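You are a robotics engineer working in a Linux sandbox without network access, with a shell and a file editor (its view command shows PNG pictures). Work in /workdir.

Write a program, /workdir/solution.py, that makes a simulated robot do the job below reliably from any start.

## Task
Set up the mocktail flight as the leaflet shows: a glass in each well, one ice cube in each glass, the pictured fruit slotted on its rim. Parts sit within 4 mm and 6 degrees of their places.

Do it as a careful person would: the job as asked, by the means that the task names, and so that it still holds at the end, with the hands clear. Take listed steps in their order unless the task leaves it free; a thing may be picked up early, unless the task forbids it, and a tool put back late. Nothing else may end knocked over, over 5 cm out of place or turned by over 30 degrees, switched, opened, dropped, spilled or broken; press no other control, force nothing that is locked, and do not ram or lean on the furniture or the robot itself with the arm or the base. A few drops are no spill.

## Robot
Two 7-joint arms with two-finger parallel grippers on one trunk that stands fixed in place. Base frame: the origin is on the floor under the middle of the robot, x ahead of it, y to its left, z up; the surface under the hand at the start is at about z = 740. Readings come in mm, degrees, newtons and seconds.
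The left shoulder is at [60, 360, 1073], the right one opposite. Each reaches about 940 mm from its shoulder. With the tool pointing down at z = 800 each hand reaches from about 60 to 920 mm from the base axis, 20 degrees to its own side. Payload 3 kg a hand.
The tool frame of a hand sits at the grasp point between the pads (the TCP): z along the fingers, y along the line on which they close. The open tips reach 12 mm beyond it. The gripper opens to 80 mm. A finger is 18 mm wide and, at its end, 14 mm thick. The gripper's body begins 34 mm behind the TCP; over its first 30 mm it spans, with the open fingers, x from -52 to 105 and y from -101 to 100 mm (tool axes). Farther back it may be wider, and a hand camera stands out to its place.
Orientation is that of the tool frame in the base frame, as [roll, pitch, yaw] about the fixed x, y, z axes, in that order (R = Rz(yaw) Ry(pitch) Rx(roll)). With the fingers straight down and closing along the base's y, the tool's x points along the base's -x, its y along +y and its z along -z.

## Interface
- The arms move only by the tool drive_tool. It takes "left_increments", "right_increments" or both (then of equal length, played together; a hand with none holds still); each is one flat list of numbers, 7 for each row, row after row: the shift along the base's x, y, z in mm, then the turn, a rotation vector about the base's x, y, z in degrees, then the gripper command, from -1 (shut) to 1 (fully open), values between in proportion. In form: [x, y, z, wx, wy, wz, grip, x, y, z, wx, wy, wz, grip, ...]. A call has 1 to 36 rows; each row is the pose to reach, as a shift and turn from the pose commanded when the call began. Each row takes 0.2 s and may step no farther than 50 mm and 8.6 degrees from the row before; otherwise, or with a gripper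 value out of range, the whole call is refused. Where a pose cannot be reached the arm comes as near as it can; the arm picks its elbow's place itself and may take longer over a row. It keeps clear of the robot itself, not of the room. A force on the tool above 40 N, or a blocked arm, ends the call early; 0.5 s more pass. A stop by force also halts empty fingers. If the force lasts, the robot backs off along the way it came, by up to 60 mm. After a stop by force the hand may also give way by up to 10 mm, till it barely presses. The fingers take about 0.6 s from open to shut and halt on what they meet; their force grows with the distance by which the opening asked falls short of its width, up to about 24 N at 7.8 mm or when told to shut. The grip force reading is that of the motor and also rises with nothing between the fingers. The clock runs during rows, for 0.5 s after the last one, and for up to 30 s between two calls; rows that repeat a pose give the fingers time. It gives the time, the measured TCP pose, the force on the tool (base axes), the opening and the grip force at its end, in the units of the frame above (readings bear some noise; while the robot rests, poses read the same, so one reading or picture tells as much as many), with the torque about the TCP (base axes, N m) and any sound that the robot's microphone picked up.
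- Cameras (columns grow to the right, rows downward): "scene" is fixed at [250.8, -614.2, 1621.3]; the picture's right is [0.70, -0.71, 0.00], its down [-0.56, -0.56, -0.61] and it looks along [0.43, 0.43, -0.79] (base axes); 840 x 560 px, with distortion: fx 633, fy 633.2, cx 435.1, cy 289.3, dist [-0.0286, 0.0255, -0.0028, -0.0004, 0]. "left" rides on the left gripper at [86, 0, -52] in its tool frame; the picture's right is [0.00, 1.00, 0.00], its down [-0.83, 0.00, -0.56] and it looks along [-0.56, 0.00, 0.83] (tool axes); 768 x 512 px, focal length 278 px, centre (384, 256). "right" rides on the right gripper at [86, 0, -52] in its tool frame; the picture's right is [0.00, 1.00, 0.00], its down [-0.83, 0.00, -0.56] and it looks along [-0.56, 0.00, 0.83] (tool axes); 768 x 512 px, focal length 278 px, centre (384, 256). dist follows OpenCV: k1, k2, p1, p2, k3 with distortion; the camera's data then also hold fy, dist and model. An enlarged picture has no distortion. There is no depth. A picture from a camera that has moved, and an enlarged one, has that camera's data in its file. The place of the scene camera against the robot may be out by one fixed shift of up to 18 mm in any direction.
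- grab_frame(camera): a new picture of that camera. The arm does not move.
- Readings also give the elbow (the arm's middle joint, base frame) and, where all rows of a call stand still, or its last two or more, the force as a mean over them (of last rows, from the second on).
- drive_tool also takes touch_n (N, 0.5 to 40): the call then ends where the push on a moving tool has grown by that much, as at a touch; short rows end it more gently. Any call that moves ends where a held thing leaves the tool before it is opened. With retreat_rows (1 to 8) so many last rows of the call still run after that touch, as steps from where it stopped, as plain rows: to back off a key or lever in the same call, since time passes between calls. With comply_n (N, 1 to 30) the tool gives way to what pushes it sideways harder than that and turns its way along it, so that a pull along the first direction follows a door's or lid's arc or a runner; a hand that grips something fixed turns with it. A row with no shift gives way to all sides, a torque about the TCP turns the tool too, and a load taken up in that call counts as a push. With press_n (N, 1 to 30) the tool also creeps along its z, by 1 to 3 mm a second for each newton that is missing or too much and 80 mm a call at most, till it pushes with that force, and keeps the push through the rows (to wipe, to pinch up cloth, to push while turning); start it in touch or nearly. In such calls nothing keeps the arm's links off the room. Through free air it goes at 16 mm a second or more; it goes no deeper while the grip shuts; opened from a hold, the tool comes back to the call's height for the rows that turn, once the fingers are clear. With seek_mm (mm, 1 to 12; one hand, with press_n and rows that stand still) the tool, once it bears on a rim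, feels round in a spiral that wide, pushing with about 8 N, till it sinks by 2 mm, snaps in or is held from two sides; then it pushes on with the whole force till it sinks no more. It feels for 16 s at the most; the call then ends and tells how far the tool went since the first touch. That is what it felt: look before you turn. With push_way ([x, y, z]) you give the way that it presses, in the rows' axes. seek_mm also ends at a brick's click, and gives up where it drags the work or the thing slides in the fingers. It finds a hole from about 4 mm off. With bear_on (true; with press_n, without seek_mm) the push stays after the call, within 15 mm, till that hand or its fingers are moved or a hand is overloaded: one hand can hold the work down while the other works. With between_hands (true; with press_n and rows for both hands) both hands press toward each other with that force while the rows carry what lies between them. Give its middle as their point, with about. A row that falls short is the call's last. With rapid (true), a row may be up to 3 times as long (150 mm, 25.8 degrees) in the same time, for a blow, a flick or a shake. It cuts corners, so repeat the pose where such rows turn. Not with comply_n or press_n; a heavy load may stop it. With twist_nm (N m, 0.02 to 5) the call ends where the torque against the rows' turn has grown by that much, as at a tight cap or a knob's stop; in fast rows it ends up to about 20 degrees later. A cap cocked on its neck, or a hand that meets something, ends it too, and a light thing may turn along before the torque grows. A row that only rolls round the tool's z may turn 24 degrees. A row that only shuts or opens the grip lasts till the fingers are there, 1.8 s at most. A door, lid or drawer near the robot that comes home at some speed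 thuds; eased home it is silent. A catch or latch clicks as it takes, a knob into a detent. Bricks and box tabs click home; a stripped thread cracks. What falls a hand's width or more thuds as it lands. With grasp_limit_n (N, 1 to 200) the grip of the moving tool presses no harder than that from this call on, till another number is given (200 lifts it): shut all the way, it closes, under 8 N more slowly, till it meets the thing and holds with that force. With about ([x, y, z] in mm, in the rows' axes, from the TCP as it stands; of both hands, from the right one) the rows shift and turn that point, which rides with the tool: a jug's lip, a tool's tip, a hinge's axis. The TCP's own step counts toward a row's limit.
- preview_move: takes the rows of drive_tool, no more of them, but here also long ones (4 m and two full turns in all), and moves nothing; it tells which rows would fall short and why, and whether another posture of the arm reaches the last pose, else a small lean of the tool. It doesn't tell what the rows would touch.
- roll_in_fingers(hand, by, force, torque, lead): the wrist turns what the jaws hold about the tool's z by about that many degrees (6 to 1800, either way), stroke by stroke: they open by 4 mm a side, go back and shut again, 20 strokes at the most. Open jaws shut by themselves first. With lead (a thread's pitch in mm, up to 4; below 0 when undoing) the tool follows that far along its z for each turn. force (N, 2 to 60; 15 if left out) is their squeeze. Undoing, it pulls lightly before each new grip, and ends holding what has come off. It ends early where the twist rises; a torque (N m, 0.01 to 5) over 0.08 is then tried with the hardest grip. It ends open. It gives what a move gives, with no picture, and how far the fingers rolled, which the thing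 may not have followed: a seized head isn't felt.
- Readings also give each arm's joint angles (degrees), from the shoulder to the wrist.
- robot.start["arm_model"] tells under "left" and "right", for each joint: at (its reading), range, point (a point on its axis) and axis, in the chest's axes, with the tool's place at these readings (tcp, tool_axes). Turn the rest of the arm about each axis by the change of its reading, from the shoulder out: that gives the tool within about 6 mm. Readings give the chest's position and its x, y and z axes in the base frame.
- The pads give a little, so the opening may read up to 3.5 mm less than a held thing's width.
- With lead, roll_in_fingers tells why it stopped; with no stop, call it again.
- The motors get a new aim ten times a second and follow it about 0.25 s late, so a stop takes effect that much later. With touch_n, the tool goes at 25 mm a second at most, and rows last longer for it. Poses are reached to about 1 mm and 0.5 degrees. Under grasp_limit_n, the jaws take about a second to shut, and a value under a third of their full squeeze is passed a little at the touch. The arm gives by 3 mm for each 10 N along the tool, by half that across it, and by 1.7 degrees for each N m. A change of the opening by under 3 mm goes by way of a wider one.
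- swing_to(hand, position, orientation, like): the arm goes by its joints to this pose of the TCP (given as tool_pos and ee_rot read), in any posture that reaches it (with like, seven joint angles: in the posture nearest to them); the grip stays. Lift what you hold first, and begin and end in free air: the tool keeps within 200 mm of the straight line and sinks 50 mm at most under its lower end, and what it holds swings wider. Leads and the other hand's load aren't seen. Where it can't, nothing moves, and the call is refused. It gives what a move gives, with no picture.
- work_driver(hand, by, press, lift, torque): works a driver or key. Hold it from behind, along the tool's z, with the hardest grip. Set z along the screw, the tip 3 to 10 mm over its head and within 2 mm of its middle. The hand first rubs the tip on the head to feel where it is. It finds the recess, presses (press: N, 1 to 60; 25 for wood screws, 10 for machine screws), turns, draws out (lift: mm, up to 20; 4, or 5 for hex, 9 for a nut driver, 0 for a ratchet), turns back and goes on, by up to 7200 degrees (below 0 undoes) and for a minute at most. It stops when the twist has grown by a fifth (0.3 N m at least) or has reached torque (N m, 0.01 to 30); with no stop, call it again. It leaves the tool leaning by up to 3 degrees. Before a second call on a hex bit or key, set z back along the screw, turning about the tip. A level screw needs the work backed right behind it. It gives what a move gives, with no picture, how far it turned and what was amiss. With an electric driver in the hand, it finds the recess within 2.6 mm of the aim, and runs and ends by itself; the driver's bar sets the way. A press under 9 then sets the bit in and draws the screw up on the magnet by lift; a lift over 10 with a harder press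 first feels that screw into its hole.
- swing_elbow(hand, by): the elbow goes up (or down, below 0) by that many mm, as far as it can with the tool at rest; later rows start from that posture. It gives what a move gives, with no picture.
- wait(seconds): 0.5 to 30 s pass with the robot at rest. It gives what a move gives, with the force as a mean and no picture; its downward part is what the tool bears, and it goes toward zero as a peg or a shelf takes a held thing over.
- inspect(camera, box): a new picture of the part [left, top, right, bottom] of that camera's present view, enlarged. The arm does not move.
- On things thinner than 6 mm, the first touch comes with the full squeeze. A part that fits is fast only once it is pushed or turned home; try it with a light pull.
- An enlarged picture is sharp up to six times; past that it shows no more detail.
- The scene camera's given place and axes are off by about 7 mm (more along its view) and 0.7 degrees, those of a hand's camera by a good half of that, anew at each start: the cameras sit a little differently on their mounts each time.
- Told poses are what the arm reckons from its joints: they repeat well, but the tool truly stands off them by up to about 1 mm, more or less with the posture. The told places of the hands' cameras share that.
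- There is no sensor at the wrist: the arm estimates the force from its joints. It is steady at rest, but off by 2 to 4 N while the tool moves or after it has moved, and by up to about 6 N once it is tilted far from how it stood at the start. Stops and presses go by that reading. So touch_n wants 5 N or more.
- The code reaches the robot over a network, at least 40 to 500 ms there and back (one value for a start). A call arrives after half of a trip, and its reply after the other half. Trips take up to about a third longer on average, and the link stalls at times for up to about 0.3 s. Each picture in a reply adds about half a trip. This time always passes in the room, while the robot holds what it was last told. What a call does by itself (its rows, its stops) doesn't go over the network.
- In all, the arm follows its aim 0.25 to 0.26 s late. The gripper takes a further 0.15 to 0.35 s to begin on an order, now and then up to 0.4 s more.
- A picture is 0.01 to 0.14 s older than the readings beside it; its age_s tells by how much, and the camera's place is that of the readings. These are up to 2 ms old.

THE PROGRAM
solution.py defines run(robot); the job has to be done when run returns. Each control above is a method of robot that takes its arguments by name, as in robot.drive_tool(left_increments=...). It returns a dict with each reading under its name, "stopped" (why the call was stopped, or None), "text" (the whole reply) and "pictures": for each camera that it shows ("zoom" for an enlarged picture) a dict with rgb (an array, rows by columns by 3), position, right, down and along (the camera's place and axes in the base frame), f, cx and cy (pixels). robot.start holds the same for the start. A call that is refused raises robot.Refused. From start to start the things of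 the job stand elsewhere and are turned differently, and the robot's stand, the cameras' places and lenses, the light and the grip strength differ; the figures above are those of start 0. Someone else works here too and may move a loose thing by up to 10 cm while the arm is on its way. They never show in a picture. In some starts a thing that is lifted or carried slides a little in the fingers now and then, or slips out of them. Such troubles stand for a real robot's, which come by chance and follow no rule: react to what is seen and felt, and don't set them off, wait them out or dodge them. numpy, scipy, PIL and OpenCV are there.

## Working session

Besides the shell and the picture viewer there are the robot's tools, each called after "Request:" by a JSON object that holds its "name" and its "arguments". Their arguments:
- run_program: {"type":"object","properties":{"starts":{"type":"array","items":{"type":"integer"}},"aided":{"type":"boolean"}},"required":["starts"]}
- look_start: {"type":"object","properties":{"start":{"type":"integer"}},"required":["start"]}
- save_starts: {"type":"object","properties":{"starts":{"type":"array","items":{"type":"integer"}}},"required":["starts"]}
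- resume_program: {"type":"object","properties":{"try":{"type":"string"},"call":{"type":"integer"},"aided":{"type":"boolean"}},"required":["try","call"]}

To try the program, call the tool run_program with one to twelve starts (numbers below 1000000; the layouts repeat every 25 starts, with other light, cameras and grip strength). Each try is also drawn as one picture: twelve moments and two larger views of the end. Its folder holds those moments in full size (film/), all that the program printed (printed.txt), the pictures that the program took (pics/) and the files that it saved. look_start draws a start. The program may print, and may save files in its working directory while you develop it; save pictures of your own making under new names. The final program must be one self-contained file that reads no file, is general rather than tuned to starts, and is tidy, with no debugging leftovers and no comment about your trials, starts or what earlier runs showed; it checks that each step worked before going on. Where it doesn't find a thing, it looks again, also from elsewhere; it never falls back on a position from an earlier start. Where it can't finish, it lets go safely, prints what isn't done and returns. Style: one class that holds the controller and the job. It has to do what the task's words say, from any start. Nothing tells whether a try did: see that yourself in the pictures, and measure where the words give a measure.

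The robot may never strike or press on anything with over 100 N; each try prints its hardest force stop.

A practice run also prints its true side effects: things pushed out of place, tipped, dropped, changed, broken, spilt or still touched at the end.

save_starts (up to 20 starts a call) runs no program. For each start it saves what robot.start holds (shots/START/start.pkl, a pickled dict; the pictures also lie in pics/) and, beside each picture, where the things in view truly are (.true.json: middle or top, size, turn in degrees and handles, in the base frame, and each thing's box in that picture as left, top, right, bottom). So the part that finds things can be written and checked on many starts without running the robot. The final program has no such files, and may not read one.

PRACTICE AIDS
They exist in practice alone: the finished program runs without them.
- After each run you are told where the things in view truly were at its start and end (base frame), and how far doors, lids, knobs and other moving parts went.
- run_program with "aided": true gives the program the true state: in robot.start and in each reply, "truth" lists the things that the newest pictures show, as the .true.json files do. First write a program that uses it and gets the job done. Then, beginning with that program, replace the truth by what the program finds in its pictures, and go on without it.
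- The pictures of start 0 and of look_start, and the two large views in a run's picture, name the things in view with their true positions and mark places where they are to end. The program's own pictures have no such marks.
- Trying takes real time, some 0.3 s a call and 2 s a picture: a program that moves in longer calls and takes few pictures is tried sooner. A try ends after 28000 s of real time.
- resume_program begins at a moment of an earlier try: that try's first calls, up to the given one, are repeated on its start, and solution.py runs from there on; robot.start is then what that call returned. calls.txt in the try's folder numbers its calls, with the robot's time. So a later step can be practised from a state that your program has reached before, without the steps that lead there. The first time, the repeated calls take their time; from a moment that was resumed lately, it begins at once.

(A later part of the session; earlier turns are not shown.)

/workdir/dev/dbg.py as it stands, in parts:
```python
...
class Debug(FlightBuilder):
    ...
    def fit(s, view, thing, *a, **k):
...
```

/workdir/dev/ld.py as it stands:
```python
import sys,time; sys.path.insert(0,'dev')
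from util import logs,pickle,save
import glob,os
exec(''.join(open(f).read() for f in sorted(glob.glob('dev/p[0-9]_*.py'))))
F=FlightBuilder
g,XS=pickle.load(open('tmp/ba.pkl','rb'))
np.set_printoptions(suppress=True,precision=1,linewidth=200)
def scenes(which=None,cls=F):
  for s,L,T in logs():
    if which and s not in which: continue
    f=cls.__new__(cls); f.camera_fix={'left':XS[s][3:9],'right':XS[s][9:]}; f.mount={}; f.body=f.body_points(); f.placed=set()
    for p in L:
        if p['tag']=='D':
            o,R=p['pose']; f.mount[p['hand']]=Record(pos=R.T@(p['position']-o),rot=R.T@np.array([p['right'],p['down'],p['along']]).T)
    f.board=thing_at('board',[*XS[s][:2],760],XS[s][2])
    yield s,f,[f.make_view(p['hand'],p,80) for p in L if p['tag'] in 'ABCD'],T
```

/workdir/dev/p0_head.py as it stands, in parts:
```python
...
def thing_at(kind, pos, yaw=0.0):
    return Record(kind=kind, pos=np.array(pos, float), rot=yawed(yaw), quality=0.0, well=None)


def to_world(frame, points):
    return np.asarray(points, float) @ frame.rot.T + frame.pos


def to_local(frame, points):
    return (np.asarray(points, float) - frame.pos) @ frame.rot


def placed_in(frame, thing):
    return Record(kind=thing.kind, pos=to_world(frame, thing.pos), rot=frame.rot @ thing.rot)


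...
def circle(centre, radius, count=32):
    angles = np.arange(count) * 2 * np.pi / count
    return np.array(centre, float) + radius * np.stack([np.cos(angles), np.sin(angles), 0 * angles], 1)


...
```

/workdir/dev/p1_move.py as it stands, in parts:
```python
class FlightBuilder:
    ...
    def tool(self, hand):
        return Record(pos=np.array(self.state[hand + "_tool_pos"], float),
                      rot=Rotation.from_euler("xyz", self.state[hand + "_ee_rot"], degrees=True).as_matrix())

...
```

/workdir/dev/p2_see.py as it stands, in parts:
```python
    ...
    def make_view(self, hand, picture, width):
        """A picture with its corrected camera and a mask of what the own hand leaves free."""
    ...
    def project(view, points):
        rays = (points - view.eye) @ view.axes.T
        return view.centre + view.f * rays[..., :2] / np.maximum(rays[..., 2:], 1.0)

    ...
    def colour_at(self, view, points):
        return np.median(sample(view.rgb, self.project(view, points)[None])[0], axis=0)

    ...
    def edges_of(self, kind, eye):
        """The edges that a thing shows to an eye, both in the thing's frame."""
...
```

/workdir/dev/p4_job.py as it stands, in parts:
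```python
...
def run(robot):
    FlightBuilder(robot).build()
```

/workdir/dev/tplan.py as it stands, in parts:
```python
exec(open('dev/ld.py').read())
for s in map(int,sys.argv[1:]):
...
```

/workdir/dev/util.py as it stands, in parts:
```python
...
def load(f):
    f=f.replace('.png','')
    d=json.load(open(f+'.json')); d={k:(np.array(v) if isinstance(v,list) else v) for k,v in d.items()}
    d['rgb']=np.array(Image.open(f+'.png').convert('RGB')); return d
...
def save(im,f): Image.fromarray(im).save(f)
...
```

```bash
cd /workdir; cut -c1-170 runs/009_start4/dbg.txt | head -150
```

```text
23 t49 PICK glass [661.  18. 815.] right h6 t29 rise-4 c0.0
  25 spot glass q0.88 s1.00 [660.8  19.7 815. ] y-1.2 l0.0 moved[-0.1  2.1  0. ] ERR[-1.2  1.7  0.5] y0 tilt0
  w51.4 q[-15.  59.  57. 100. -94.  48. -96.]
  31 look_at_load glass q0.97 s0.74 [ 828.9 -292.7  850.4] y-23.8 l1.6 moved[ 1.9 -0.5  1.3] ERR[-1.   1.9  1. ] y0 tilt0
  31 check_board board q0.74 s0.21 [867.3 -75.7 760. ] y84.8 l0.0 moved[-0.5  1.7 -0. ] ERR[-2.1  2.  -0. ] y-0 tilt0
  33 let go at [ 827.2 -293.3  823.6] F[1.1, -1.2, 2.0] stop True q[-31.  64.  50.  85. -91.  45. -99.]
  37 inspect_place glass q0.76 s1.00 [ 827.7 -291.   827. ] y-6.3 l0.0 moved[-0.7  2.1  0. ] ERR[-1.3  2.   0.5] y-0 tilt0
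37 t100 PICK glass [578.  17. 815.] right h6 t29 rise-4 c0.0
  39 spot glass q0.79 s1.00 [577.6  18.5 815. ] y-1.2 l0.0 moved[-0.9  1.9  0. ] ERR[-1.4  1.5  0.5] y-0 tilt0
  w51.1 q[-18.  51.  60. 115. -97.  48. -85.]
  45 look_at_load glass q0.93 s0.70 [ 837.2 -203.3  849.9] y-18.0 l1.3 moved[ 2.3 -0.4  1.1] ERR[-0.7  1.9  0.4] y-0 tilt0
  45 check_board board q0.73 s0.31 [867.8 -76.4 760. ] y84.7 l0.0 moved[ 0.5 -0.7 -0. ] ERR[-1.7  1.3 -0. ] y-0 tilt0
  47 let go at [ 834.6 -205.7  823.3] F[-0.4, 0.0, 1.7] stop True q[ -22.   67.   50.   78.  -89.   47. -103.]
  51 inspect_place glass q0.71 s1.00 [ 835.  -203.8  827. ] y-6.4 l0.0 moved[-1.6  2.3  0. ] ERR[-2.   2.2  0.5] y-0 tilt0
51 t129 PICK glass [583. 254. 815.] right h24 t29 rise-4 c0.0
  53 spot glass q0.86 s1.00 [582.1 256.5 815. ] y-1.2 l0.0 moved[-0.8  2.2  0. ]
  w51.1 q[  15.   72.   58.   74.  -92.   53. -110.]
  59 look_at_load glass q0.98 s0.74 [ 844.7 -116.8  849.1] y-11.9 l1.7 moved[ 1.4 -0.6  0.6]
  59 check_board board q0.90 s0.31 [867.7 -76.1 760. ] y84.6 l0.0 moved[-0.1  0.3 -0. ] ERR[-1.9  1.5 -0. ] y-0 tilt0
  61 let go at [ 844.6 -118.2  823.4] F[1.4, -1.8, 4.3] stop False q[ -12.   72.   50.   68.  -88.   49. -107.]
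  65 inspect_place glass q0.78 s1.00 [ 844.8 -117.2  827. ] y-6.7 l0.0 moved[0.2 0.9 0. ]
65 t159 PICK glass [733. 268. 815.] left h12 t42 rise-4 c0.4
  68 spot glass q0.62 s1.00 [733.6 268.6 815. ] y-1.0 l0.0 moved[0.9 0.2 0. ] ERR[-0.4 -1.4  0.5] y-0 tilt0
  w51.8 q[ -44.   54.   56.  111. -119.   41.  -82.]
  74 look_at_load glass q0.96 s0.69 [853.1 -32.8 850.9] y-23.8 l0.3 moved[ 1.4 -0.7  2.2] ERR[-1.1 -1.9  2.4] y0 tilt0
  74 check_board board q0.78 s0.37 [867.8 -78.9 760. ] y84.6 l0.0 moved[ 0.1 -2.8  0. ] ERR[-1.7 -1.3 -0. ] y-0 tilt0
  76 let go at [852.5 -32.6 823.5] F[-0.8, 3.4, 0.1] stop True q[  -0.   89.   60.   48.  -93.   31. -143.]
  80 inspect_place glass q0.70 s1.00 [851.2 -33.9 827. ] y-6.5 l0.0 moved[-1.8 -0.5  0. ] ERR[-1.8 -0.9  0.5] y0 tilt0
80 t192 PICK glass [622. 336. 815.] left h-12 t29 rise-4 c0.0
  82 spot glass q0.55 s1.00 [622.5 335.2 815. ] y-1.1 l0.0 moved[ 0.3 -1.1  0. ] ERR[-0.5 -1.8  0.5] y-0 tilt0
** glass for well 5: the glass is not where it was
103 t240 PICK glass [622. 335. 815.] left h-12 t29 rise-4 c0.0
  105 spot glass q0.57 s1.00 [622.3 335.2 815. ] y-1.0 l0.0 moved[ 0.2 -0.3  0. ] ERR[-0.7 -1.8  0.5] y-0 tilt0
** glass for well 5: the glass is not where it was
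126 t305 PICK glass [696. 440. 815.] left h0 t29 rise-4 c0.0
  128 spot glass q0.64 s1.00 [696.8 439.4 815. ] y-1.0 l0.0 moved[ 0.6 -0.8  0. ] ERR[-1.2 -2.6  0.5] y0 tilt0
  w51.1 q[ -65.   52.   56.  115.  -92.   25. -129.]
  134 look_at_load glass q1.00 s0.71 [861.6  54.  850.8] y-18.0 l1.7 moved[ 2.1 -0.8  2. ] ERR[-1.1 -2.9  1.3] y-0 tilt0
  134 check_board board q0.76 s0.27 [867.7 -78.5 760. ] y84.6 l0.0 moved[ 0.1 -1.5 -0. ] ERR[-1.8 -0.8  0. ] y-0 tilt0
  136 let go at [859.9  55.  824.3] F[2.0, 2.1, -0.4] stop True q[  -7.   81.   55.   56.  -80.   43. -147.]
  140 inspect_place glass q0.68 s1.00 [859.9  55.3 827. ] y-6.8 l0.0 moved[-1.4  0.6  0. ] ERR[-2.1 -1.7  0.5] y-0 tilt0
140 t353 PICK glass [622. 337. 815.] left h-12 t29 rise-4 c0.0
  142 spot glass q0.56 s1.00 [622.3 335.2 815. ] y-1.1 l0.0 moved[ 0.1 -1.3  0. ] ERR[-0.7 -1.8  0.5] y-0 tilt0
** glass for well 6: the glass is not where it was
163 t397 PICK glass [622. 336. 815.] left h-12 t29 rise-4 c0.0
  165 spot glass q0.54 s1.00 [622.4 335.1 815. ] y-1.0 l0.0 moved[-0.1 -1.1  0. ] ERR[-0.6 -1.9  0.5] y-0 tilt0
** glass for well 6: the glass is not where it was
186 t466 PICK glass [623. 337. 815.] left h-12 t29 rise-4 c0.0
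  188 spot glass q0.59 s1.00 [622.4 335.3 815. ] y-1.1 l0.0 moved[-0.1 -1.3  0. ] ERR[-0.6 -1.7  0.5] y-0 tilt0
** glass for well 6: the glass is not where it was
209 t524 PICK cube [ 852. -544.  750.] right h-23 t29 rise10 c0.0
  212 spot cube q0.79 s1.00 [ 852.4 -542.9  750. ] y-24.5 l0.0 moved[ 0.8  1.  -0. ] ERR[-1.6  2.1 -0. ] y-0 tilt0
  214 spot cube q0.78 s1.00 [ 852.2 -542.6  750. ] y-24.8 l0.0 moved[-0.3  0.3 -0. ] ERR[-1.8  2.4 -0. ] y-1 tilt0
  w21.8 q[ -44.   73.   47.   71.  -82.   37. -127.]
  220 look_at_load cube q1.00 s0.46 [ 828.5 -292.1  847.3] y-5.4 l3.2 moved[ 2.1 -0.3 -1.8] ERR[-2.5  1.9 -1.7] y-0 tilt0
  220 check_board board q0.59 s0.23 [868.3 -75.8 760. ] y84.5 l0.0 moved[ 0.4  1.2 -0. ] ERR[-1.3  1.9  0. ] y-1 tilt0
  220 put_down glass q0.92 s0.45 [ 828.6 -291.2  827. ] y-5.6 l0.0 moved[0.4 1.7 0. ] ERR[-0.4  1.8  0.5] y-0 tilt0
  222 let go at [ 825.9 -291.8  842.3] F[0.7, 0.1, 0.4] stop False q[ -36.   64.   52.   88.  -90.   36. -118.]
  226 inspect_place cube q1.00 s1.00 [ 828.1 -291.4  773. ] y-5.9 l0.0 moved[-0.5 -0.1 -0. ] ERR[-1.9  1.6 -0. ] y0 tilt0
226 t574 PICK cube [ 559. -191.  750.] right h3 t24 rise10 c0.2
  228 spot cube q0.78 s1.00 [ 557.2 -189.9  750. ] y5.2 l0.0 moved[-1.7  0.9 -0. ] ERR[-1.8  2.1 -0. ] y-1 tilt0
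  230 spot cube q0.78 s1.00 [ 557.  -189.8  750. ] y5.5 l0.0 moved[-0.2  0.1 -0. ] ERR[-2.   2.2 -0. ] y-1 tilt0
  w21.8 q[ -45.   46.   56.  133. -108.   33.  -89.]
  236 look_at_load cube q1.00 s0.45 [ 835.6 -203.7  846. ] y-5.3 l1.4 moved[ 0.3  0.1 -2.5] ERR[-3.4  2.3 -3. ] y1 tilt0
  236 check_board board q0.68 s0.39 [867.8 -76.1 760. ] y84.5 l0.0 moved[-0.5 -0.3 -0. ] ERR[-1.8  1.6 -0. ] y-0 tilt0
  236 put_down glass q0.90 s0.50 [ 836.4 -204.3  827. ] y-5.5 l0.0 moved[0.2 1.4 0. ] ERR[-0.6  1.7  0.5] y-0 tilt0
  238 let go at [ 835.3 -204.6  842.5] F[0.6, 0.1, 0.0] stop False q[ -25.   67.   53.   78.  -80.   45. -122.]
  242 inspect_place cube q0.77 s1.00 [ 836.  -200.3  773. ] y4.0 l0.0 moved[-0.4  3.9 -0. ] ERR[-1.   1.7 -1. ] y-4 tilt90
242 t608 PICK cube [ 616. -523.  750.] right h-74 t29 rise10 c0.4
  244 spot cube q0.88 s1.00 [ 617.5 -523.   750. ] y17.1 l0.0 moved[ 1.2  0.4 -0. ] ERR[-0.5  1.  -0. ] y0 tilt0
  246 spot cube q0.78 s1.00 [ 617.7 -522.4  750. ] y16.8 l0.0 moved[ 0.2  0.6 -0. ] ERR[-0.3  1.6 -0. ] y-0 tilt0
  w21.8 q[-53.  40.  41. 120. -87.  46. -55.]
  252 look_at_load cube q1.00 s0.44 [ 844.  -116.3  846.1] y-5.7 l1.0 moved[ 1.  -0.2 -2.3] ERR[-3.   1.7 -2.9] y0 tilt0
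  252 check_board board q0.71 s0.35 [867.5 -76.1 760. ] y84.5 l0.0 moved[-0.3 -0.  -0. ] ERR[-2.1  1.5 -0. ] y-0 tilt0
  252 put_down glass q0.97 s0.45 [ 845.8 -117.5  827. ] y-5.6 l0.0 moved[1.5 0.6 0. ]
  254 let go at [ 844.6 -117.8  841.9] F[1.0, -1.6, 2.1] stop False q[ -13.   70.   50.   70.  -84.   46. -116.]
  258 inspect_place cube q1.00 s1.00 [ 843.8 -114.6  773. ] y-4.5 l0.0 moved[-2.   2.9 -0. ] ERR[-2.2  1.4 -0. ] y-0 tilt0
258 t644 PICK cube [ 629. -449.  754.] right h-106 t29 rise18 c8.0
  260 spot cube q0.92 s1.00 [ 629.8 -449.4  754. ] y-15.9 l0.0 moved[ 0.8 -0.7 -0. ] ERR[-0.2  0.6 -0. ] y-1 tilt0
  262 spot cube q0.78 s1.00 [ 630.  -449.1  754. ] y-15.7 l0.0 moved[ 0.2  0.3 -0. ] ERR[-0.   0.9 -0. ] y-1 tilt0
  w21.8 q[-41.  43.  43. 111. -66.  66. -34.]
  268 look_at_load cube q1.00 s0.58 [850.8 -27.7 843.3] y-5.4 l4.3 moved[-0.6  0.5 -5.4] ERR[-3.2  2.3 -3.7] y-0 tilt5
  268 check_board board q0.61 s0.45 [867.3 -75.8 760. ] y84.4 l0.0 moved[-0.2  0.4  0. ] ERR[-2.4  1.9 -0. ] y-1 tilt0
  268 put_down glass q0.95 s0.50 [852.2 -30.7 827. ] y-5.8 l0.0 moved[-0.5 -0.6  0. ] ERR[-0.8  2.3  0.5] y0 tilt0
  270 let go at [850.8 -30.8 842.3] F[-1.3, -0.8, 1.7] stop False q[  -1.   76.   50.   56.  -87.   49. -114.]
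  274 inspect_place cube q1.00 s1.00 [849.1 -28.3 773. ] y-11.9 l0.0 moved[-3.1  2.4 -0. ] ERR[-1.9  1.7 -0. ] y0 tilt0
274 t682 PICK cube [ 609. -400.  754.] right h-75 t0 rise15 c7.1
  276 spot cube q0.78 s1.00 [ 609.4 -399.8  754. ] y16.2 l0.0 moved[ 0.4  0.1 -0. ]
  278 spot cube q0.76 s1.00 [ 609.8 -399.4  754. ] y16.2 l0.0 moved[ 0.4  0.4 -0. ]
  w21.8 q[-62.  48.  56. 122. -60.  45. -72.]
  284 look_at_load cube q1.00 s0.62 [692.8  62.2 765. ] y-0.1 l0.1 moved[-0.1  0.3 -4.6]
  286 let go at [694.6  59.5 771.2] F[-0.3, 0.0, 1.7] stop False q[   3.   79.   57.   62.  -62.   67. -124.]
  289 spot cube q0.76 s1.00 [692.3  61.9 750. ] y-1.9 l0.0 moved[-2.7  1.9 -0. ]
289 t717 PICK cube [692.  62. 750.] left h0 t29 rise10 c0.0
  292 spot cube q0.88 s1.00 [693.1  58.8 750. ] y-2.1 l0.0 moved[ 0.8 -3.1 -0. ]
  294 spot cube q0.81 s1.00 [693.2  58.5 750. ] y-1.6 l0.0 moved[ 0.1 -0.3 -0. ]
  w21.8 q[-18.  60.  51. 100. -98.  43. -92.]
  300 look_at_load cube q1.00 s0.38 [860.8  55.1 846.5] y-5.6 l0.9 moved[ 1.1 -0.3 -2.1]
  300 check_board board q0.72 s0.38 [867.9 -78.6 760. ] y84.7 l0.0 moved[ 0.6 -2.8  0. ] ERR[-1.6 -0.9 -0. ] y-0 tilt0
  300 put_down glass q0.97 s0.41 [861.2  55.  827. ] y-5.4 l0.0 moved[-0.   0.4  0. ] ERR[-0.8 -2.   0.5] y-0 tilt0
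  302 let go at [860.2  55.5 842.1] F[-0.3, 1.5, -0.4] stop False q[  -6.   78.   53.   57.  -81.   45. -132.]
  306 inspect_place cube q1.00 s1.00 [856.6  55.8 773. ] y-27.5 l0.0 moved[-4.5  0.7 -0. ]
306 t752 PICK cube [ 594. -358.  754.] right h-72 t0 rise15 c7.1
  309 spot cube q0.79 s1.00 [ 594.4 -357.8  754. ] y19.2 l0.0 moved[ 0.2  0.3 -0. ] ERR[-1.6  2.2 -0. ] y-1 tilt0
  311 spot cube q0.79 s1.00 [ 595.  -357.4  754. ] y18.0 l0.0 moved[ 0.6  0.5 -0. ] ERR[-1.   2.6 -0. ] y-2 tilt0
  w21.8 q[-60.  48.  58. 125. -62.  46. -68.]
  317 look_at_load cube q1.00 s0.59 [693.3  62.4 767.8] y0.2 l1.1 moved[ 0.4  0.7 -2. ] ERR[-4.7  2.4 -2.2] y0 tilt0
  319 let go at [695.1  59.9 769.1] F[2.1, 1.0, 1.1] stop False q[   3.   80.   58.   60.  -62.   69. -125.]
  322 spot cube q0.77 s1.00 [696.2  63.5 750. ] y-0.6 l0.0 moved[ 1.2  3.5 -0. ] ERR[-2.8  1.5 -0. ] y0 tilt0
322 t789 PICK cube [696.  63. 750.] left h0 t29 rise10 c0.0
  325 spot cube q0.92 s1.00 [697.3  60.  750. ] y-1.4 l0.0 moved[ 1.  -3.4 -0. ] ERR[-1.7 -2.  -0. ] y-0 tilt0
  327 spot cube q0.78 s1.00 [697.2  59.7 750. ] y-0.7 l0.0 moved[-0.1 -0.4 -0. ] ERR[-1.8 -2.3 -0. ] y0 tilt0
  w21.8 q[-19.  61.  52.  99. -98.  43. -94.]
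  333 look_at_load cube q1.00 s0.41 [868.8 139.8 845.1] y-4.9 l2.3 moved[ 0.5 -0.  -3.6] ERR[-2.2 -2.2 -2.9] y0 tilt2
  333 check_board board q0.62 s0.23 [868.6 -79.1 760. ] y84.7 l0.0 moved[ 0.8 -0.6 -0. ] ERR[-0.8 -1.5 -0. ] y-0 tilt0
  333 put_down glass q0.22 s0.40 [868.5 143.6 827. ] y-5.3 l0.0 moved[-1.7  1.9 -0. ]
  335 let go at [869.  141.9 842.4] F[0.0, 2.6, -0.5] stop False q[ -17.   75.   55.   66.  -84.   41. -133.]
  339 inspect_place cube q0.64 s1.00 [868.4 139.3 773. ] y-5.1 l0.0 moved[-1.7 -2.4 -0. ] ERR[-2.6 -1.7 11. ] y-0 tilt0
339 t825 PICK watermelon [627. -90. 788.] right h-2 t29 rise16 c0.0
  342 spot watermelon q0.97 s1.00 [626.3 -88.4 788. ] y-1.4 l0.0 moved[-0.5  1.2 -0. ] ERR[-1.7  1.6 -0. ] y-0 tilt0
  w48.5 q[ -34.   56.   64.  118. -103.   50.  -87.]
  348 look_at_load watermelon q0.98 s0.85 [ 838.3 -185.8  862.7] y-5.8 l6.9 moved[-0.7 -2.2 -4.5] ERR[-2.7  1.4 -3.3] y0 tilt7
  348 check_board board q0.68 s0.47 [867.9 -76.5 760. ] y84.5 l0.0 moved[-0.7  2.6 -0. ] ERR[-1.7  1.2 -0. ] y-0 tilt0
  348 put_down glass q0.93 s0.50 [ 836.3 -204.4  827. ] y-5.6 l0.0 moved[-0.1  1.7  0. ] ERR[-0.7  1.6  0.5] y-0 tilt0
  350 let go at [ 839.1 -182.2  849.1] F[1.1, 1.7, -0.3] stop False q[ -29.   74.   62.   78.  -89.   45. -119.]
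  354 inspect_place watermelon q0.99 s1.00 [ 838.3 -180.   827. ] y-8.2 l0.0 moved[-0.2  1.1  0. ] ERR[-1.7  2.   0. ] y-0 tilt0
354 t859 PICK lemon [ 694. -261.  788.] right h-2 t18 rise4 c0.9
  356 spot lemon q0.98 s1.00 [ 693.7 -260.2  788. ] y-1.5 l0.0 moved[-0.3  0.8 -0. ] ERR[-1.3  1.8 -0. ] y-1 tilt0
  w48.5 q[ -50.   61.   64.  112.  -88.   48. -119.]
  362 look_at_load lemon q0.99 s0.75 [844.6 -93.6 864.6] y-5.3 l1.4 moved[-0.8 -0.4 -2.4] ERR[-3.3  2.4 -2.4] y-0 tilt1
  362 check_board board q0.67 s0.40 [867.4 -75.9 760. ] y84.4 l0.0 moved[-0.5  0.6 -0. ] ERR[-2.3  1.8 -0. ] y-1 tilt0
  362 put_down glass q0.88 s0.60 [ 845.7 -117.3  827. ] y-5.7 l0.0 moved[1.5 0.5 0. ]
  364 let go at [848.7 -93.8 841.6] F[2.6, 0.2, 1.4] stop False q[  -7.   80.   62.   52.  -77.   63. -131.]
  368 inspect_place lemon q0.59 s1.00 [849.2 -94.6 827. ] y-6.2 l0.0 moved[ 1.2 -0.6  0. ] ERR[-0.8  1.4  0. ] y6 tilt0
368 t889 PICK lime [698. -92. 788.] right h-2 t29 rise4 c0.2
  370 spot lime q0.98 s1.00 [698.  -89.3 788. ] y-1.4 l0.0 moved[-0.4  2.2 -0. ] ERR[-1.   1.7 -0. ] y-0 tilt0
  !374 right [697.9, -89.8, 828.9] w27.8 stopped in row 5 (right hand): the held thing left the tool; the commanded pose is now the measured one []
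** lime for well 1: the right hand did not get there (stopped in row 5 (right hand): the held thing left the tool; the commanded pose is now the measured one)
394 t947 PICK lime [698. -89. 788.] right h-1 t29 rise4 c0.1
  397 spot lime q0.99 s1.00 [698.  -88.2 788. ] y-1.5 l0.0 moved[ 0.1  0.7 -0. ] ERR[-1.   1.8 -0. ] y-0 tilt0
  w44.4 q[ -29.   64.   62.  104. -103.   50.  -96.]
  403 look_at_load lime q0.97 s0.74 [ 828.8 -269.   863.4] y-6.0 l1.0 moved[ 0.3 -0.7 -3.1] ERR[-3.2  2.  -3.6] y-1 tilt0
  403 check_board board q0.66 s0.31 [868.  -76.1 760. ] y84.6 l0.0 moved[ 0.2  0.7 -0. ] ERR[-1.5  1.6 -0. ] y-0 tilt0
  403 put_down glass q0.90 s0.50 [ 828.8 -290.7  827. ] y-5.5 l0.0 moved[0.4 2.6 0. ] ERR[-0.2  2.3  0.5] y-0 tilt0
  405 let go at [ 831.2 -267.7  842.3] F[-0.2, -1.3, 2.1] stop False q[ -37.   72.   62.   84.  -93.   46. -123.]
  409 inspect_place lime q1.00 s1.00 [ 830.2 -267.1  827. ] y-7.7 l0.0 moved[-0.8  0.3 -0. ] ERR[-1.8  1.9 -0. ] y0 tilt0
409 t999 PICK orange [ 623. -258.  788.] left h-2 t34 rise4 c1.4
  412 spot orange q0.99 s1.00 [ 623.6 -259.5  788. ] y-0.7 l0.0 moved[ 1.  -1.3 -0. ] ERR[-1.4 -1.5 -0. ] y0 tilt0
  w54.0 q[ 26.  77.  53.  56. -93.  62. -94.]
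  418 look_at_load orange q0.95 s0.74 [862.3  78.7 863.1] y-4.5 l1.1 moved[-0.1  0.3 -3.3] ERR[-2.6 -2.2 -3.9] y0 tilt0
```

```bash
cd /workdir && python3 - <<'E'
import pickle,numpy as np
np.set_printoptions(suppress=True,precision=1,linewidth=200)
for s in (0,4,7,10):
    L,E=pickle.load(open(f'runs/009_start{s}/log.pkl','rb'))
    print(s,pickle.loads(L[-1]['state'])['camera_fix'],pickle.loads(L[3]['state'])['camera_fix'])
    for n,h,kw,o in E[:4]: print(n,h,o[h+'_tool_pos'],o[h+'_joint angles'],o[h+'_elbow'])
    k=0
    for n,h,kw,o in E:
        if 'short' in o['text'] and k<3: k+=1; print(n,h,o[h+'_tool_pos'],o[h+'_joint angles'],[l for l in o['text'].split('\n') if 'short' in l])
E
grep -A22 "PICK kiwi" runs/009_start4/dbg.txt | head -8 | cut -c1-170; for s in 0 7; do grep look_at_load runs/009_start$s/dbg.txt | cut -d' ' -f5,6,7- | sed 's/\[.*moved/ moved/' | head -14; done
```

```text
0 {'right': array([-2.9, -0.1, -0.9, -0.4,  0. , -0.4]), 'left': array([-5.8,  2.1, -8. , -0.3,  0.1, -0.1])} {'right': array([-3. , -1. , -1.5,  0. ,  0. ,  0. ]), 'left': array([-6. ,  2. , -7.5,  0. ,  0. ,  0. ])}
1 right [590.2, -460.0, 979.8] [-100.9, 14.9, 81.2, 144.7, -48.3, 2.0, -156.3] [122.9, -466.9, 1374.9]
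2 left [590.2, 459.6, 979.8] [-103.7, 30.8, 84.4, 140.4, -76.8, 15.2, -137.2] [99.8, 543.9, 1340.0]
3 right [769.9, -419.6, 980.0] [-50.5, 34.6, 46.5, 108.9, -54.6, 18.4, -148.3] [249.9, -496.0, 1301.0]
5 left [769.6, 420.8, 980.2] [-63.3, 47.5, 64.5, 106.8, -75.3, 30.4, -139.0] [242.0, 555.8, 1259.9]
4 {'right': array([-2.9,  0.6, -4.5, -0.3, -0.2, -0.5]), 'left': array([-1.9,  5.6, -9.3, -0.2,  0. ,  0.1])} {'right': array([-3. ,  0. , -4.5,  0. ,  0. ,  0. ]), 'left': array([-2.,  5., -9.,  0.,  0.,  0.])}
1 right [589.8, -459.7, 980.3] [-103.9, 31.2, 84.7, 140.4, -77.2, 15.6, -136.8] [99.1, -545.0, 1339.0]
2 left [590.3, 459.3, 979.9] [-103.6, 30.9, 84.4, 140.3, -77.8, 15.4, -135.9] [99.9, 544.0, 1340.1]
3 right [770.3, -420.5, 979.8] [-63.2, 47.7, 64.5, 106.6, -75.3, 30.6, -139.3] [243.0, -556.0, 1260.1]
5 left [770.0, 420.6, 980.1] [-63.2, 47.6, 64.4, 106.7, -74.9, 30.4, -139.8] [241.9, 556.1, 1259.9]
7 {'right': array([ 0.3,  3.2, -9.1,  0.1, -0.2,  0.3]), 'left': array([-1.2,  0. ,  0.1,  0.1, -0.1,  0.2])} {'right': array([ 1.,  3., -9.,  0.,  0.,  0.]), 'left': array([-1.,  0.,  0.,  0.,  0.,  0.])}
1 right [590.1, -459.6, 980.2] [-103.7, 30.8, 84.3, 140.4, -77.7, 15.0, -136.2] [99.9, -544.1, 1340.0]
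2 left [589.9, 460.2, 980.0] [-102.2, 22.4, 81.8, 141.8, -67.0, 7.7, -142.6] [111.9, 506.0, 1361.1]
3 right [770.3, -420.2, 979.9] [-63.0, 47.5, 64.3, 106.6, -74.8, 30.5, -139.6] [242.9, -554.9, 1260.0]
5 left [770.0, 419.8, 979.7] [-58.4, 41.5, 57.2, 107.4, -67.7, 25.0, -141.4] [246.0, 531.1, 1280.2]
262 left [872.5, 34.3, 911.6] [163.6, -97.9, -87.2, 62.4, -118.0, 50.6, -149.9] ['left hand out of reach, approached as far as the arm can: row 18 (row 18: joint 1, 2 at its end (1 is at the shoulder); short by 19.0 mm and 1.0 degrees)']
508 left [810.0, 6.4, 861.6] [163.6, -98.7, -88.6, 73.2, -127.2, 69.0, -121.2] ['left hand out of reach, approached as far as the arm can: row 8 (row 8: joint 1, 2 at its end (1 is at the shoulder); short by 18.0 mm and 1.0 degrees)']
565 left [833.2, 11.8, 864.1] [163.8, -98.6, -90.8, 70.7, -133.4, 61.8, -119.5] ['left hand out of reach, approached as far as the arm can: row 6 (row 6: joint 1, 2 at its end (1 is at the shoulder); short by 21.0 mm and 1.0 degrees)']
10 {'right': array([-3. ,  1. ,  4.5,  0. ,  0. ,  0. ]), 'left': array([ 3. , -3. , -1.5,  0. ,  0. ,  0. ])} {'right': array([-3. ,  1. ,  4.5,  0. ,  0. ,  0. ]), 'left': array([ 3. , -3. , -1.5,  0. ,  0. ,  0. ])}
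1 right [589.8, -460.2, 980.3] [-103.9, 31.0, 84.7, 140.4, -76.5, 15.5, -137.4] [99.0, -544.0, 1339.9]
2 left [590.2, 459.7, 979.9] [-103.5, 29.9, 84.2, 140.4, -76.6, 14.7, -136.7] [100.9, 539.0, 1343.2]
3 right [770.3, -419.8, 979.8] [-62.4, 46.7, 63.4, 106.7, -74.5, 29.8, -139.0] [243.9, -552.0, 1262.9]
5 left [770.0, 419.9, 980.3] [-63.1, 47.4, 64.3, 106.7, -75.3, 30.2, -138.9] [242.8, 555.1, 1260.1]
24 right [904.8, -120.7, 860.7] [3.3, 86.1, 56.2, 27.4, -70.3, 57.4, -148.9] ['right hand out of reach, approached as far as the arm can: row 13 (row 13: the arm is stretched; short by 16.0 mm and 0.0 degrees)']
424 t1036 PICK kiwi [ 625. -175.  788.] right h-1 t34 rise4 c0.1
  427 spot kiwi q1.00 s1.00 [ 625.2 -172.   788. ] y-1.0 l0.0 moved[ 0.2  2.7 -0. ] ERR[-1.8  1.  -0. ] y0 tilt0
** kiwi for well 4: the fingers missed the kiwi
450 t1096 PICK kiwi [ 626. -170.  788.] right h-1 t34 rise4 c0.1
  453 spot kiwi q0.97 s1.00 [ 625.2 -170.1  788. ] y-1.0 l0.0 moved[-0.3  0.3 -0. ] ERR[-1.8  1.9 -0. ] y-0 tilt0
** kiwi for well 4: the fingers missed the kiwi
476 t1170 PICK kiwi [ 625. -171.  788.] right h0 t34 rise4 c0.1
  479 spot kiwi q0.99 s1.00 [ 625.2 -168.6  788. ] y-1.4 l0.0 moved[-0.   2.3 -0. ] ERR[-1.8  1.4 -0. ] y-0 tilt0
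glass q0.98 s0.75  moved[-1.   0.5  2.3] ERR[2.5 2.6 2.9] y0 tilt0
glass q1.00 s0.75  moved[-1.2  0.4  2.2] ERR[2.3 2.3 2.1] y0 tilt0
glass q0.95 s0.74  moved[ 2.  -1.2  1.7] ERR[-1.7 -0.6  1.1] y-0 tilt0
glass q0.97 s0.75  moved[ 2.2 -1.3  1.8] ERR[-1.5 -0.8  0.9] y-0 tilt0
glass q0.95 s0.75  moved[ 2.  -0.9  1.5]
cube q1.00 s0.36  moved[-1.8  0.6 -1.6] ERR[ 1.   2.7 -0.6] y-1 tilt0
cube q0.74 s0.40  moved[-0.6  1.2  0.4] ERR[3.  3.6 1.1] y-0 tilt0
cube q1.00 s0.36  moved[-4.2  0.6 -2. ] ERR[ 1.1  2.5 -1.7] y0 tilt0
cube q1.00 s0.35  moved[-2.1  0.2 -1.2] ERR[ 1.4  2.6 -1.3] y-0 tilt0
cube q0.93 s0.37  moved[-1.5  0.4 -1.6] ERR[ 1.   2.8 -1.5] y0 tilt0
cube q1.00 s0.38  moved[-0.5  0.3 -1.8]
watermelon q1.00 s0.86  moved[-4.2 -1.  -2.5] ERR[ 1.9  1.7 -1.4] y-0 tilt3
lime q0.78 s0.73  moved[-2.9  0.3 -0.2] ERR[6.3 2.6 0.4] y11 tilt1
lemon q1.00 s0.75  moved[-4.3 -0.5 -1.2] ERR[ 0.7  2.1 -1.2] y0 tilt0
glass q0.98 s0.74  moved[ 0.9 -0.6  1.7]
glass q1.00 s0.75  moved[ 0.9 -0.3  1.4] ERR[-0.8 -0.3  1.6] y-0 tilt0
cube q0.96 s0.35  moved[-2.4  0.5 -1.3] ERR[ 1.9 -0.5 -1. ] y-0 tilt0
cube q0.84 s0.40  moved[-0.5  0.9 -1.2] ERR[4.  0.4 2.2] y-1 tilt1
cube q1.00 s0.36  moved[-2.1  0.6 -2. ] ERR[ 1.5 -0.1 -1.6] y-0 tilt0
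cube q1.00 s0.36  moved[-2.3  0.6 -2. ] ERR[ 1.5 -0.7 -1.4] y-0 tilt0
cube q1.00 s0.38  moved[-3.2  0.1 -5.1]
cube q1.00 s0.36  moved[-2.7  0.  -1.1] ERR[ 2.  -0.7 -1.5] y-0 tilt0
lemon q0.99 s0.75  moved[-3.2  0.4 -1.6] ERR[ 1.9  0.  -1.1] y-0 tilt0
lime q0.90 s0.74  moved[-1.3 -0.5 -3. ] ERR[-2.9  1.1 -3.2] y0 tilt0
orange q0.97 s0.75  moved[-3.8  0.5 -2.8] ERR[ 0.9  0.1 -2.2] y-0 tilt0
kiwi q0.97 s0.68  moved[-6.7  0.7 -8.9] ERR[-1.9 -0.4 -8.1] y0 tilt1
pineapple q0.98 s0.83  moved[-2.9  0.  -2.1]
```

```bash
cd /workdir && cat > dev/lg.py <<'E'
exec(open('dev/ld.py').read())
def looks(run,by=None):
    for d in sorted(glob.glob(f'runs/{run}')):
        if not os.path.exists(d+'/log.pkl'): continue
        L,E=pickle.load(open(d+'/log.pkl','rb'))
        for l in L:
            if by and l['by'] not in by and l['n'] not in by: continue
            f=F.__new__(F); vars(f).update(pickle.loads(l['state'])); p=dict(l['picture']); p['rgb']=cv2.imdecode(p['rgb'],1)[...,::-1].copy()
            v=f.make_view(l['hand'],p,l['width']); v.truth=l['truth']; v.n=l['n']; v.at=l['at']; v.by=l['by']; v.run=d
            yield f,v
def events(run): return pickle.load(open(f'runs/{run}/log.pkl','rb'))[1]
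def draw(f,v,things=(),text=''):
    im=v.picture['rgb'].copy()
    for t,c in zip(things,((255,0,0),(0,255,0),(255,0,255),(0,255,255))*5):
        for u in f.project(v,to_world(t,f.edges_of(t.kind,to_local(t,v.eye))[:,:3])): cv2.circle(im,tuple(np.round(u).astype(int)),1,c,-1)
    cv2.putText(im,f'{v.run[5:]} {v.n} {text}',(5,20),0,.6,(255,255,0),2); return im
def tile(ims,cols,out='tmp/a.png',s=1):
    ims=[cv2.resize(i,None,fx=s,fy=s,interpolation=cv2.INTER_AREA) for i in ims]; ims+=[ims[0]*0]*(-len(ims)%cols)
    save(np.vstack([np.hstack(ims[i:i+cols]) for i in range(0,len(ims),cols)]),out)
E
cat > tmp/v.py <<'E'
exec(open('dev/lg.py').read())
for n,h,kw,o in events('009_start4'):
    if 371<=n<=374 or 428<=n<=431 or 455<=n<=456: print(n,o[h+'_tool_pos'],o[h+'_grip_width'],o[h+'_grip_force'],o[h+'_contact_force'])
p=None
for n,h,kw,o in events('009_start7'):
    if h=='left':
        if o['left_joint angles'][1]<0: print(p,n,o['left_tool_pos'],o['left_joint angles']); break
        p=(o['left_tool_pos'],o['left_joint angles'])
tile([draw(f,v) for f,v in looks('009_start4',(31,82,220,362,431,368))],2)
E
python3 tmp/v.py
```

```text
371 [698.4, -89.6, 828.1] 59.2 0.0 [-0.4, 0.0, 1.5]
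372 [697.4, -89.4, 791.9] 62.5 0.0 [-0.3, 0.1, 0.8]
373 [697.9, -90.1, 792.3] 44.4 4.8 [1.5, -2.1, 0.9]
374 [697.9, -89.8, 828.9] 27.8 0.1 [0.1, 2.3, 1.6]
428 [624.9, -171.9, 826.8] 55.9 0.0 [2.1, -0.1, 0.3]
429 [625.3, -171.5, 792.7] 55.9 0.1 [-1.0, 0.9, 0.0]
430 [625.3, -172.5, 792.8] 36.6 4.2 [1.1, -1.9, 1.7]
455 [625.3, -169.7, 791.9] 56.2 0.1 [1.7, -2.3, 1.7]
456 [625.1, -170.7, 792.3] 36.3 3.9 [0.4, -3.7, 2.5]
([587.1, 193.8, 980.1], [-44.7, 3.9, 57.2, 139.5, -64.0, 10.6, -107.8]) 47 [577.2, 483.8, 979.5] [68.1, -9.0, -81.0, 149.7, 12.8, -1.5, -208.3]
```

View /workdir/tmp/a.png

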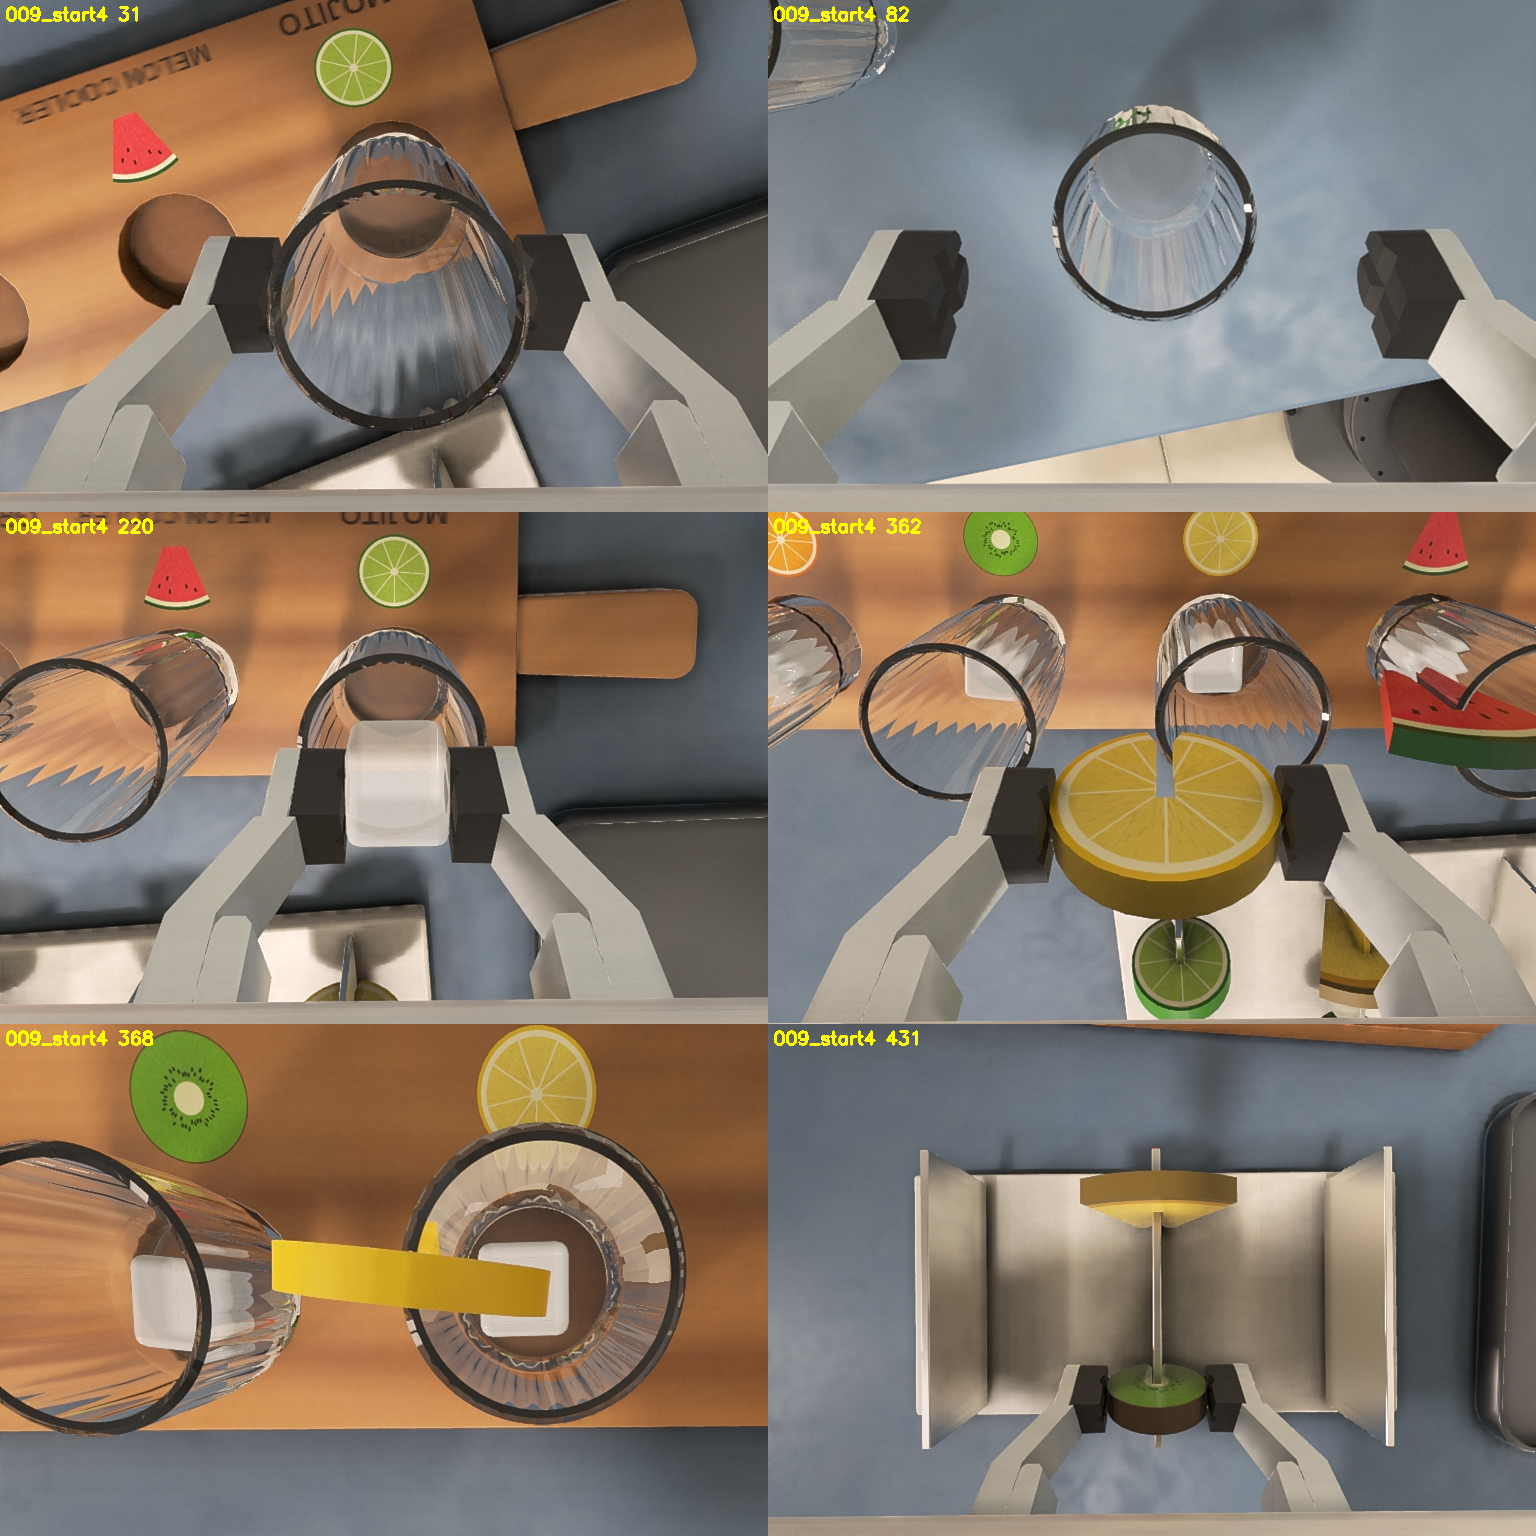

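```bash
cd /workdir && cat > tmp/v.py <<'E'
exec(open('dev/lg.py').read())
S={}
rs=np.arange(21,27.6,.25); print(rs); k=0
for f,v in looks('009_start[047]',('spot','look_at_load')):
    for t in v.truth or []:
        if t['tilt']==0: S[t['name']]=t['size']
    if v.n>140: continue
    if v.by=='spot' and v.at[2]>810: g=f.fit(v,thing_at('glass',v.at),within=5)
    elif v.by=='look_at_load' and f.held[v.hand].kind=='glass': g=f.fit(v,placed_in(v.tool,f.held[v.hand]))
    else: continue
    out=[]
    for sl in (slice(0,5),slice(6,11),slice(13,20)):
        pr=np.array([f.colour_at(v,to_world(g,circle([0,0,0],r)[sl])).mean() for r in rs]); d=np.gradient(pr)
        out+=[rs[d.argmin()],rs[d.argmax()]]
    k+=1
    if k%3==0: print(v.run,v.by,np.array(out))
print(S)
E
python3 tmp/v.py
```

```text
[21.  21.2 21.5 21.8 22.  22.2 22.5 22.8 23.  23.2 23.5 23.8 24.  24.2 24.5 24.8 25.  25.2 25.5 25.8 26.  26.2 26.5 26.8 27.  27.2 27.5]
runs/009_start0 look_at_load [22.8 25.  23.2 25.8 24.2 27.2]
runs/009_start0 look_at_load [22.5 25.  23.  25.5 24.5 27.5]
runs/009_start4 look_at_load [24.  25.8 21.  21.5 23.  25.8]
runs/009_start4 spot [22.8 25.2 23.  25.5 23.2 25. ]
runs/009_start4 look_at_load [23.5 22.2 23.  24.5 22.8 24.5]
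runs/009_start4 spot [23.  25.5 23.5 26.  23.5 25.5]
runs/009_start7 spot [27.5 25.  23.5 25.8 24.2 25.8]
{'flight board': [615.0, 116.0, 21.0], 'tasting glass': [51.0, 51.0, 75.0], 'small ice cube': [22.0, 22.0, 20.0], 'lime wheel': [46.0, 8.0, 45.0], 'watermelon wedge': [51.0, 8.0, 48.0], 'lemon wheel': [50.0, 8.0, 49.0], 'kiwi slice': [44.0, 8.0, 43.0], 'orange wheel': [56.0, 8.0, 55.0]}
```

```bash
cd /workdir && cut -c1-150 runs/009_start0/dbg.txt | grep -v "^  w" | head -22; cat > tmp/v.py <<'E'
exec(open('dev/lg.py').read())
ims=[]
for f,v in looks('009_start0',('look_at_load',)):
    g=f.fit(v,placed_in(v.tool,f.held[v.hand]),within=2,spread=(2,2,2,2,2,.01)); ims.append(draw(f,v,[g,f.fit(v,f.board)])); break
for f,v in looks('009_start4',(214,)): ims.append(draw(f,v,[f.fit(v,thing_at('cube',v.at),within=5,yaws=range(-40,41,10))]))
for f,v in looks('009_start7',('look_at_load',)):
    if f.held[v.hand].kind in('kiwi','pineapple'):
        ims.append(draw(f,v,[placed_in(v.tool,f.held[v.hand])],str(v.width))); print([t for t in v.truth if 'kiwi' in t['name']],v.tool.pos)
tile(ims,2)
E
python3 tmp/v.py
```

```text
23 t46 PICK glass [669. 210. 815.] right h18 t29 rise-4 c0.0
  25 spot glass q0.46 s1.00 [671.8 213.9 815. ] y-0.7 l0.0 moved[3.  3.5 0. ] ERR[1.8 3.9 0.5] y0 tilt0
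** glass for well 1: the glass is not where it was
45 t109 PICK glass [668. 209. 815.] right h18 t29 rise-4 c0.0
  48 spot glass q0.66 s1.00 [671.5 213.5 815. ] y-0.8 l0.0 moved[3.7 4.1 0. ] ERR[1.5 3.5 0.5] y0 tilt0
  54 look_at_load glass q0.98 s0.75 [ 791.5 -216.3  851.4] y-18.0 l1.6 moved[-1.   0.5  2.3] ERR[2.5 2.6 2.9] y0 tilt0
  54 check_board board q0.22 s0.23 [842.1  -4.4 760. ] y81.3 l0.0 moved[ 2.  -0.9 -0. ] ERR[-1.5 -1.5 -0. ] y-1 tilt0
** glass for well 1: the board is not where it was
74 t185 PICK glass [672. 108. 815.] right h12 t29 rise-4 c0.0
  77 spot glass q0.55 s1.00 [676.3 111.5 815. ] y-0.6 l0.0 moved[4.3 3.5 0. ] ERR[2.3 3.5 0.5] y-0 tilt0
** glass for well 1: the glass is not where it was
97 t256 PICK glass [619.   6. 815.] right h6 t29 rise-4 c0.0
  100 spot glass q0.66 s1.00 [623.    7.8 815. ] y-0.8 l0.0 moved[4.2 1.9 0. ] ERR[2.  2.8 0.5] y0 tilt0
  106 look_at_load glass q1.00 s0.75 [ 804.1 -129.4  851.6] y-11.8 l1.4 moved[-1.2  0.4  2.2] ERR[2.3 2.3 2.1] y0 tilt0
  106 check_board board q0.15 s0.30 [841.4  -3.2 760. ] y82.0 l0.0 moved[ 0.8  0.4 -0. ] ERR[-1.9 -0.3 -0. ] y-0 tilt0
** glass for well 2: the board is not where it was
126 t336 PICK glass [672. 108. 815.] right h12 t29 rise-4 c0.0
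  129 spot glass q0.51 s1.00 [676.6 111.  815. ] y-0.7 l0.0 moved[4.8 2.7 0. ] ERR[2.6 3.  0.5] y-0 tilt0
** glass for well 2: the glass is not where it was
149 t403 PICK glass [672. 108. 815.] right h12 t29 rise-4 c0.0
  152 spot glass q0.60 s1.00 [676.3 111.2 815. ] y-0.7 l0.0 moved[4.2 3.3 0. ] ERR[2.3 3.2 0.5] y-0 tilt0
** glass for well 2: the right hand did not get there (out of reach)
[{'name': 'kiwi slice', 'centre': [861.0, -96.0, 864.0], 'size': [44.0, 8.0, 43.0], 'yaw': -97.0, 'tilt': 1, 'foot_top_z': [842.0, 886.0]}] [865.5 -97.3 872.1]
[{'name': 'kiwi slice', 'centre': [879.0, -118.0, 765.0], 'size': [44.0, 8.0, 43.0], 'yaw': -116.0, 'tilt': 90, 'foot_top_z': [761.0, 769.0]}] [ 843.5 -271.8  883.6]
```

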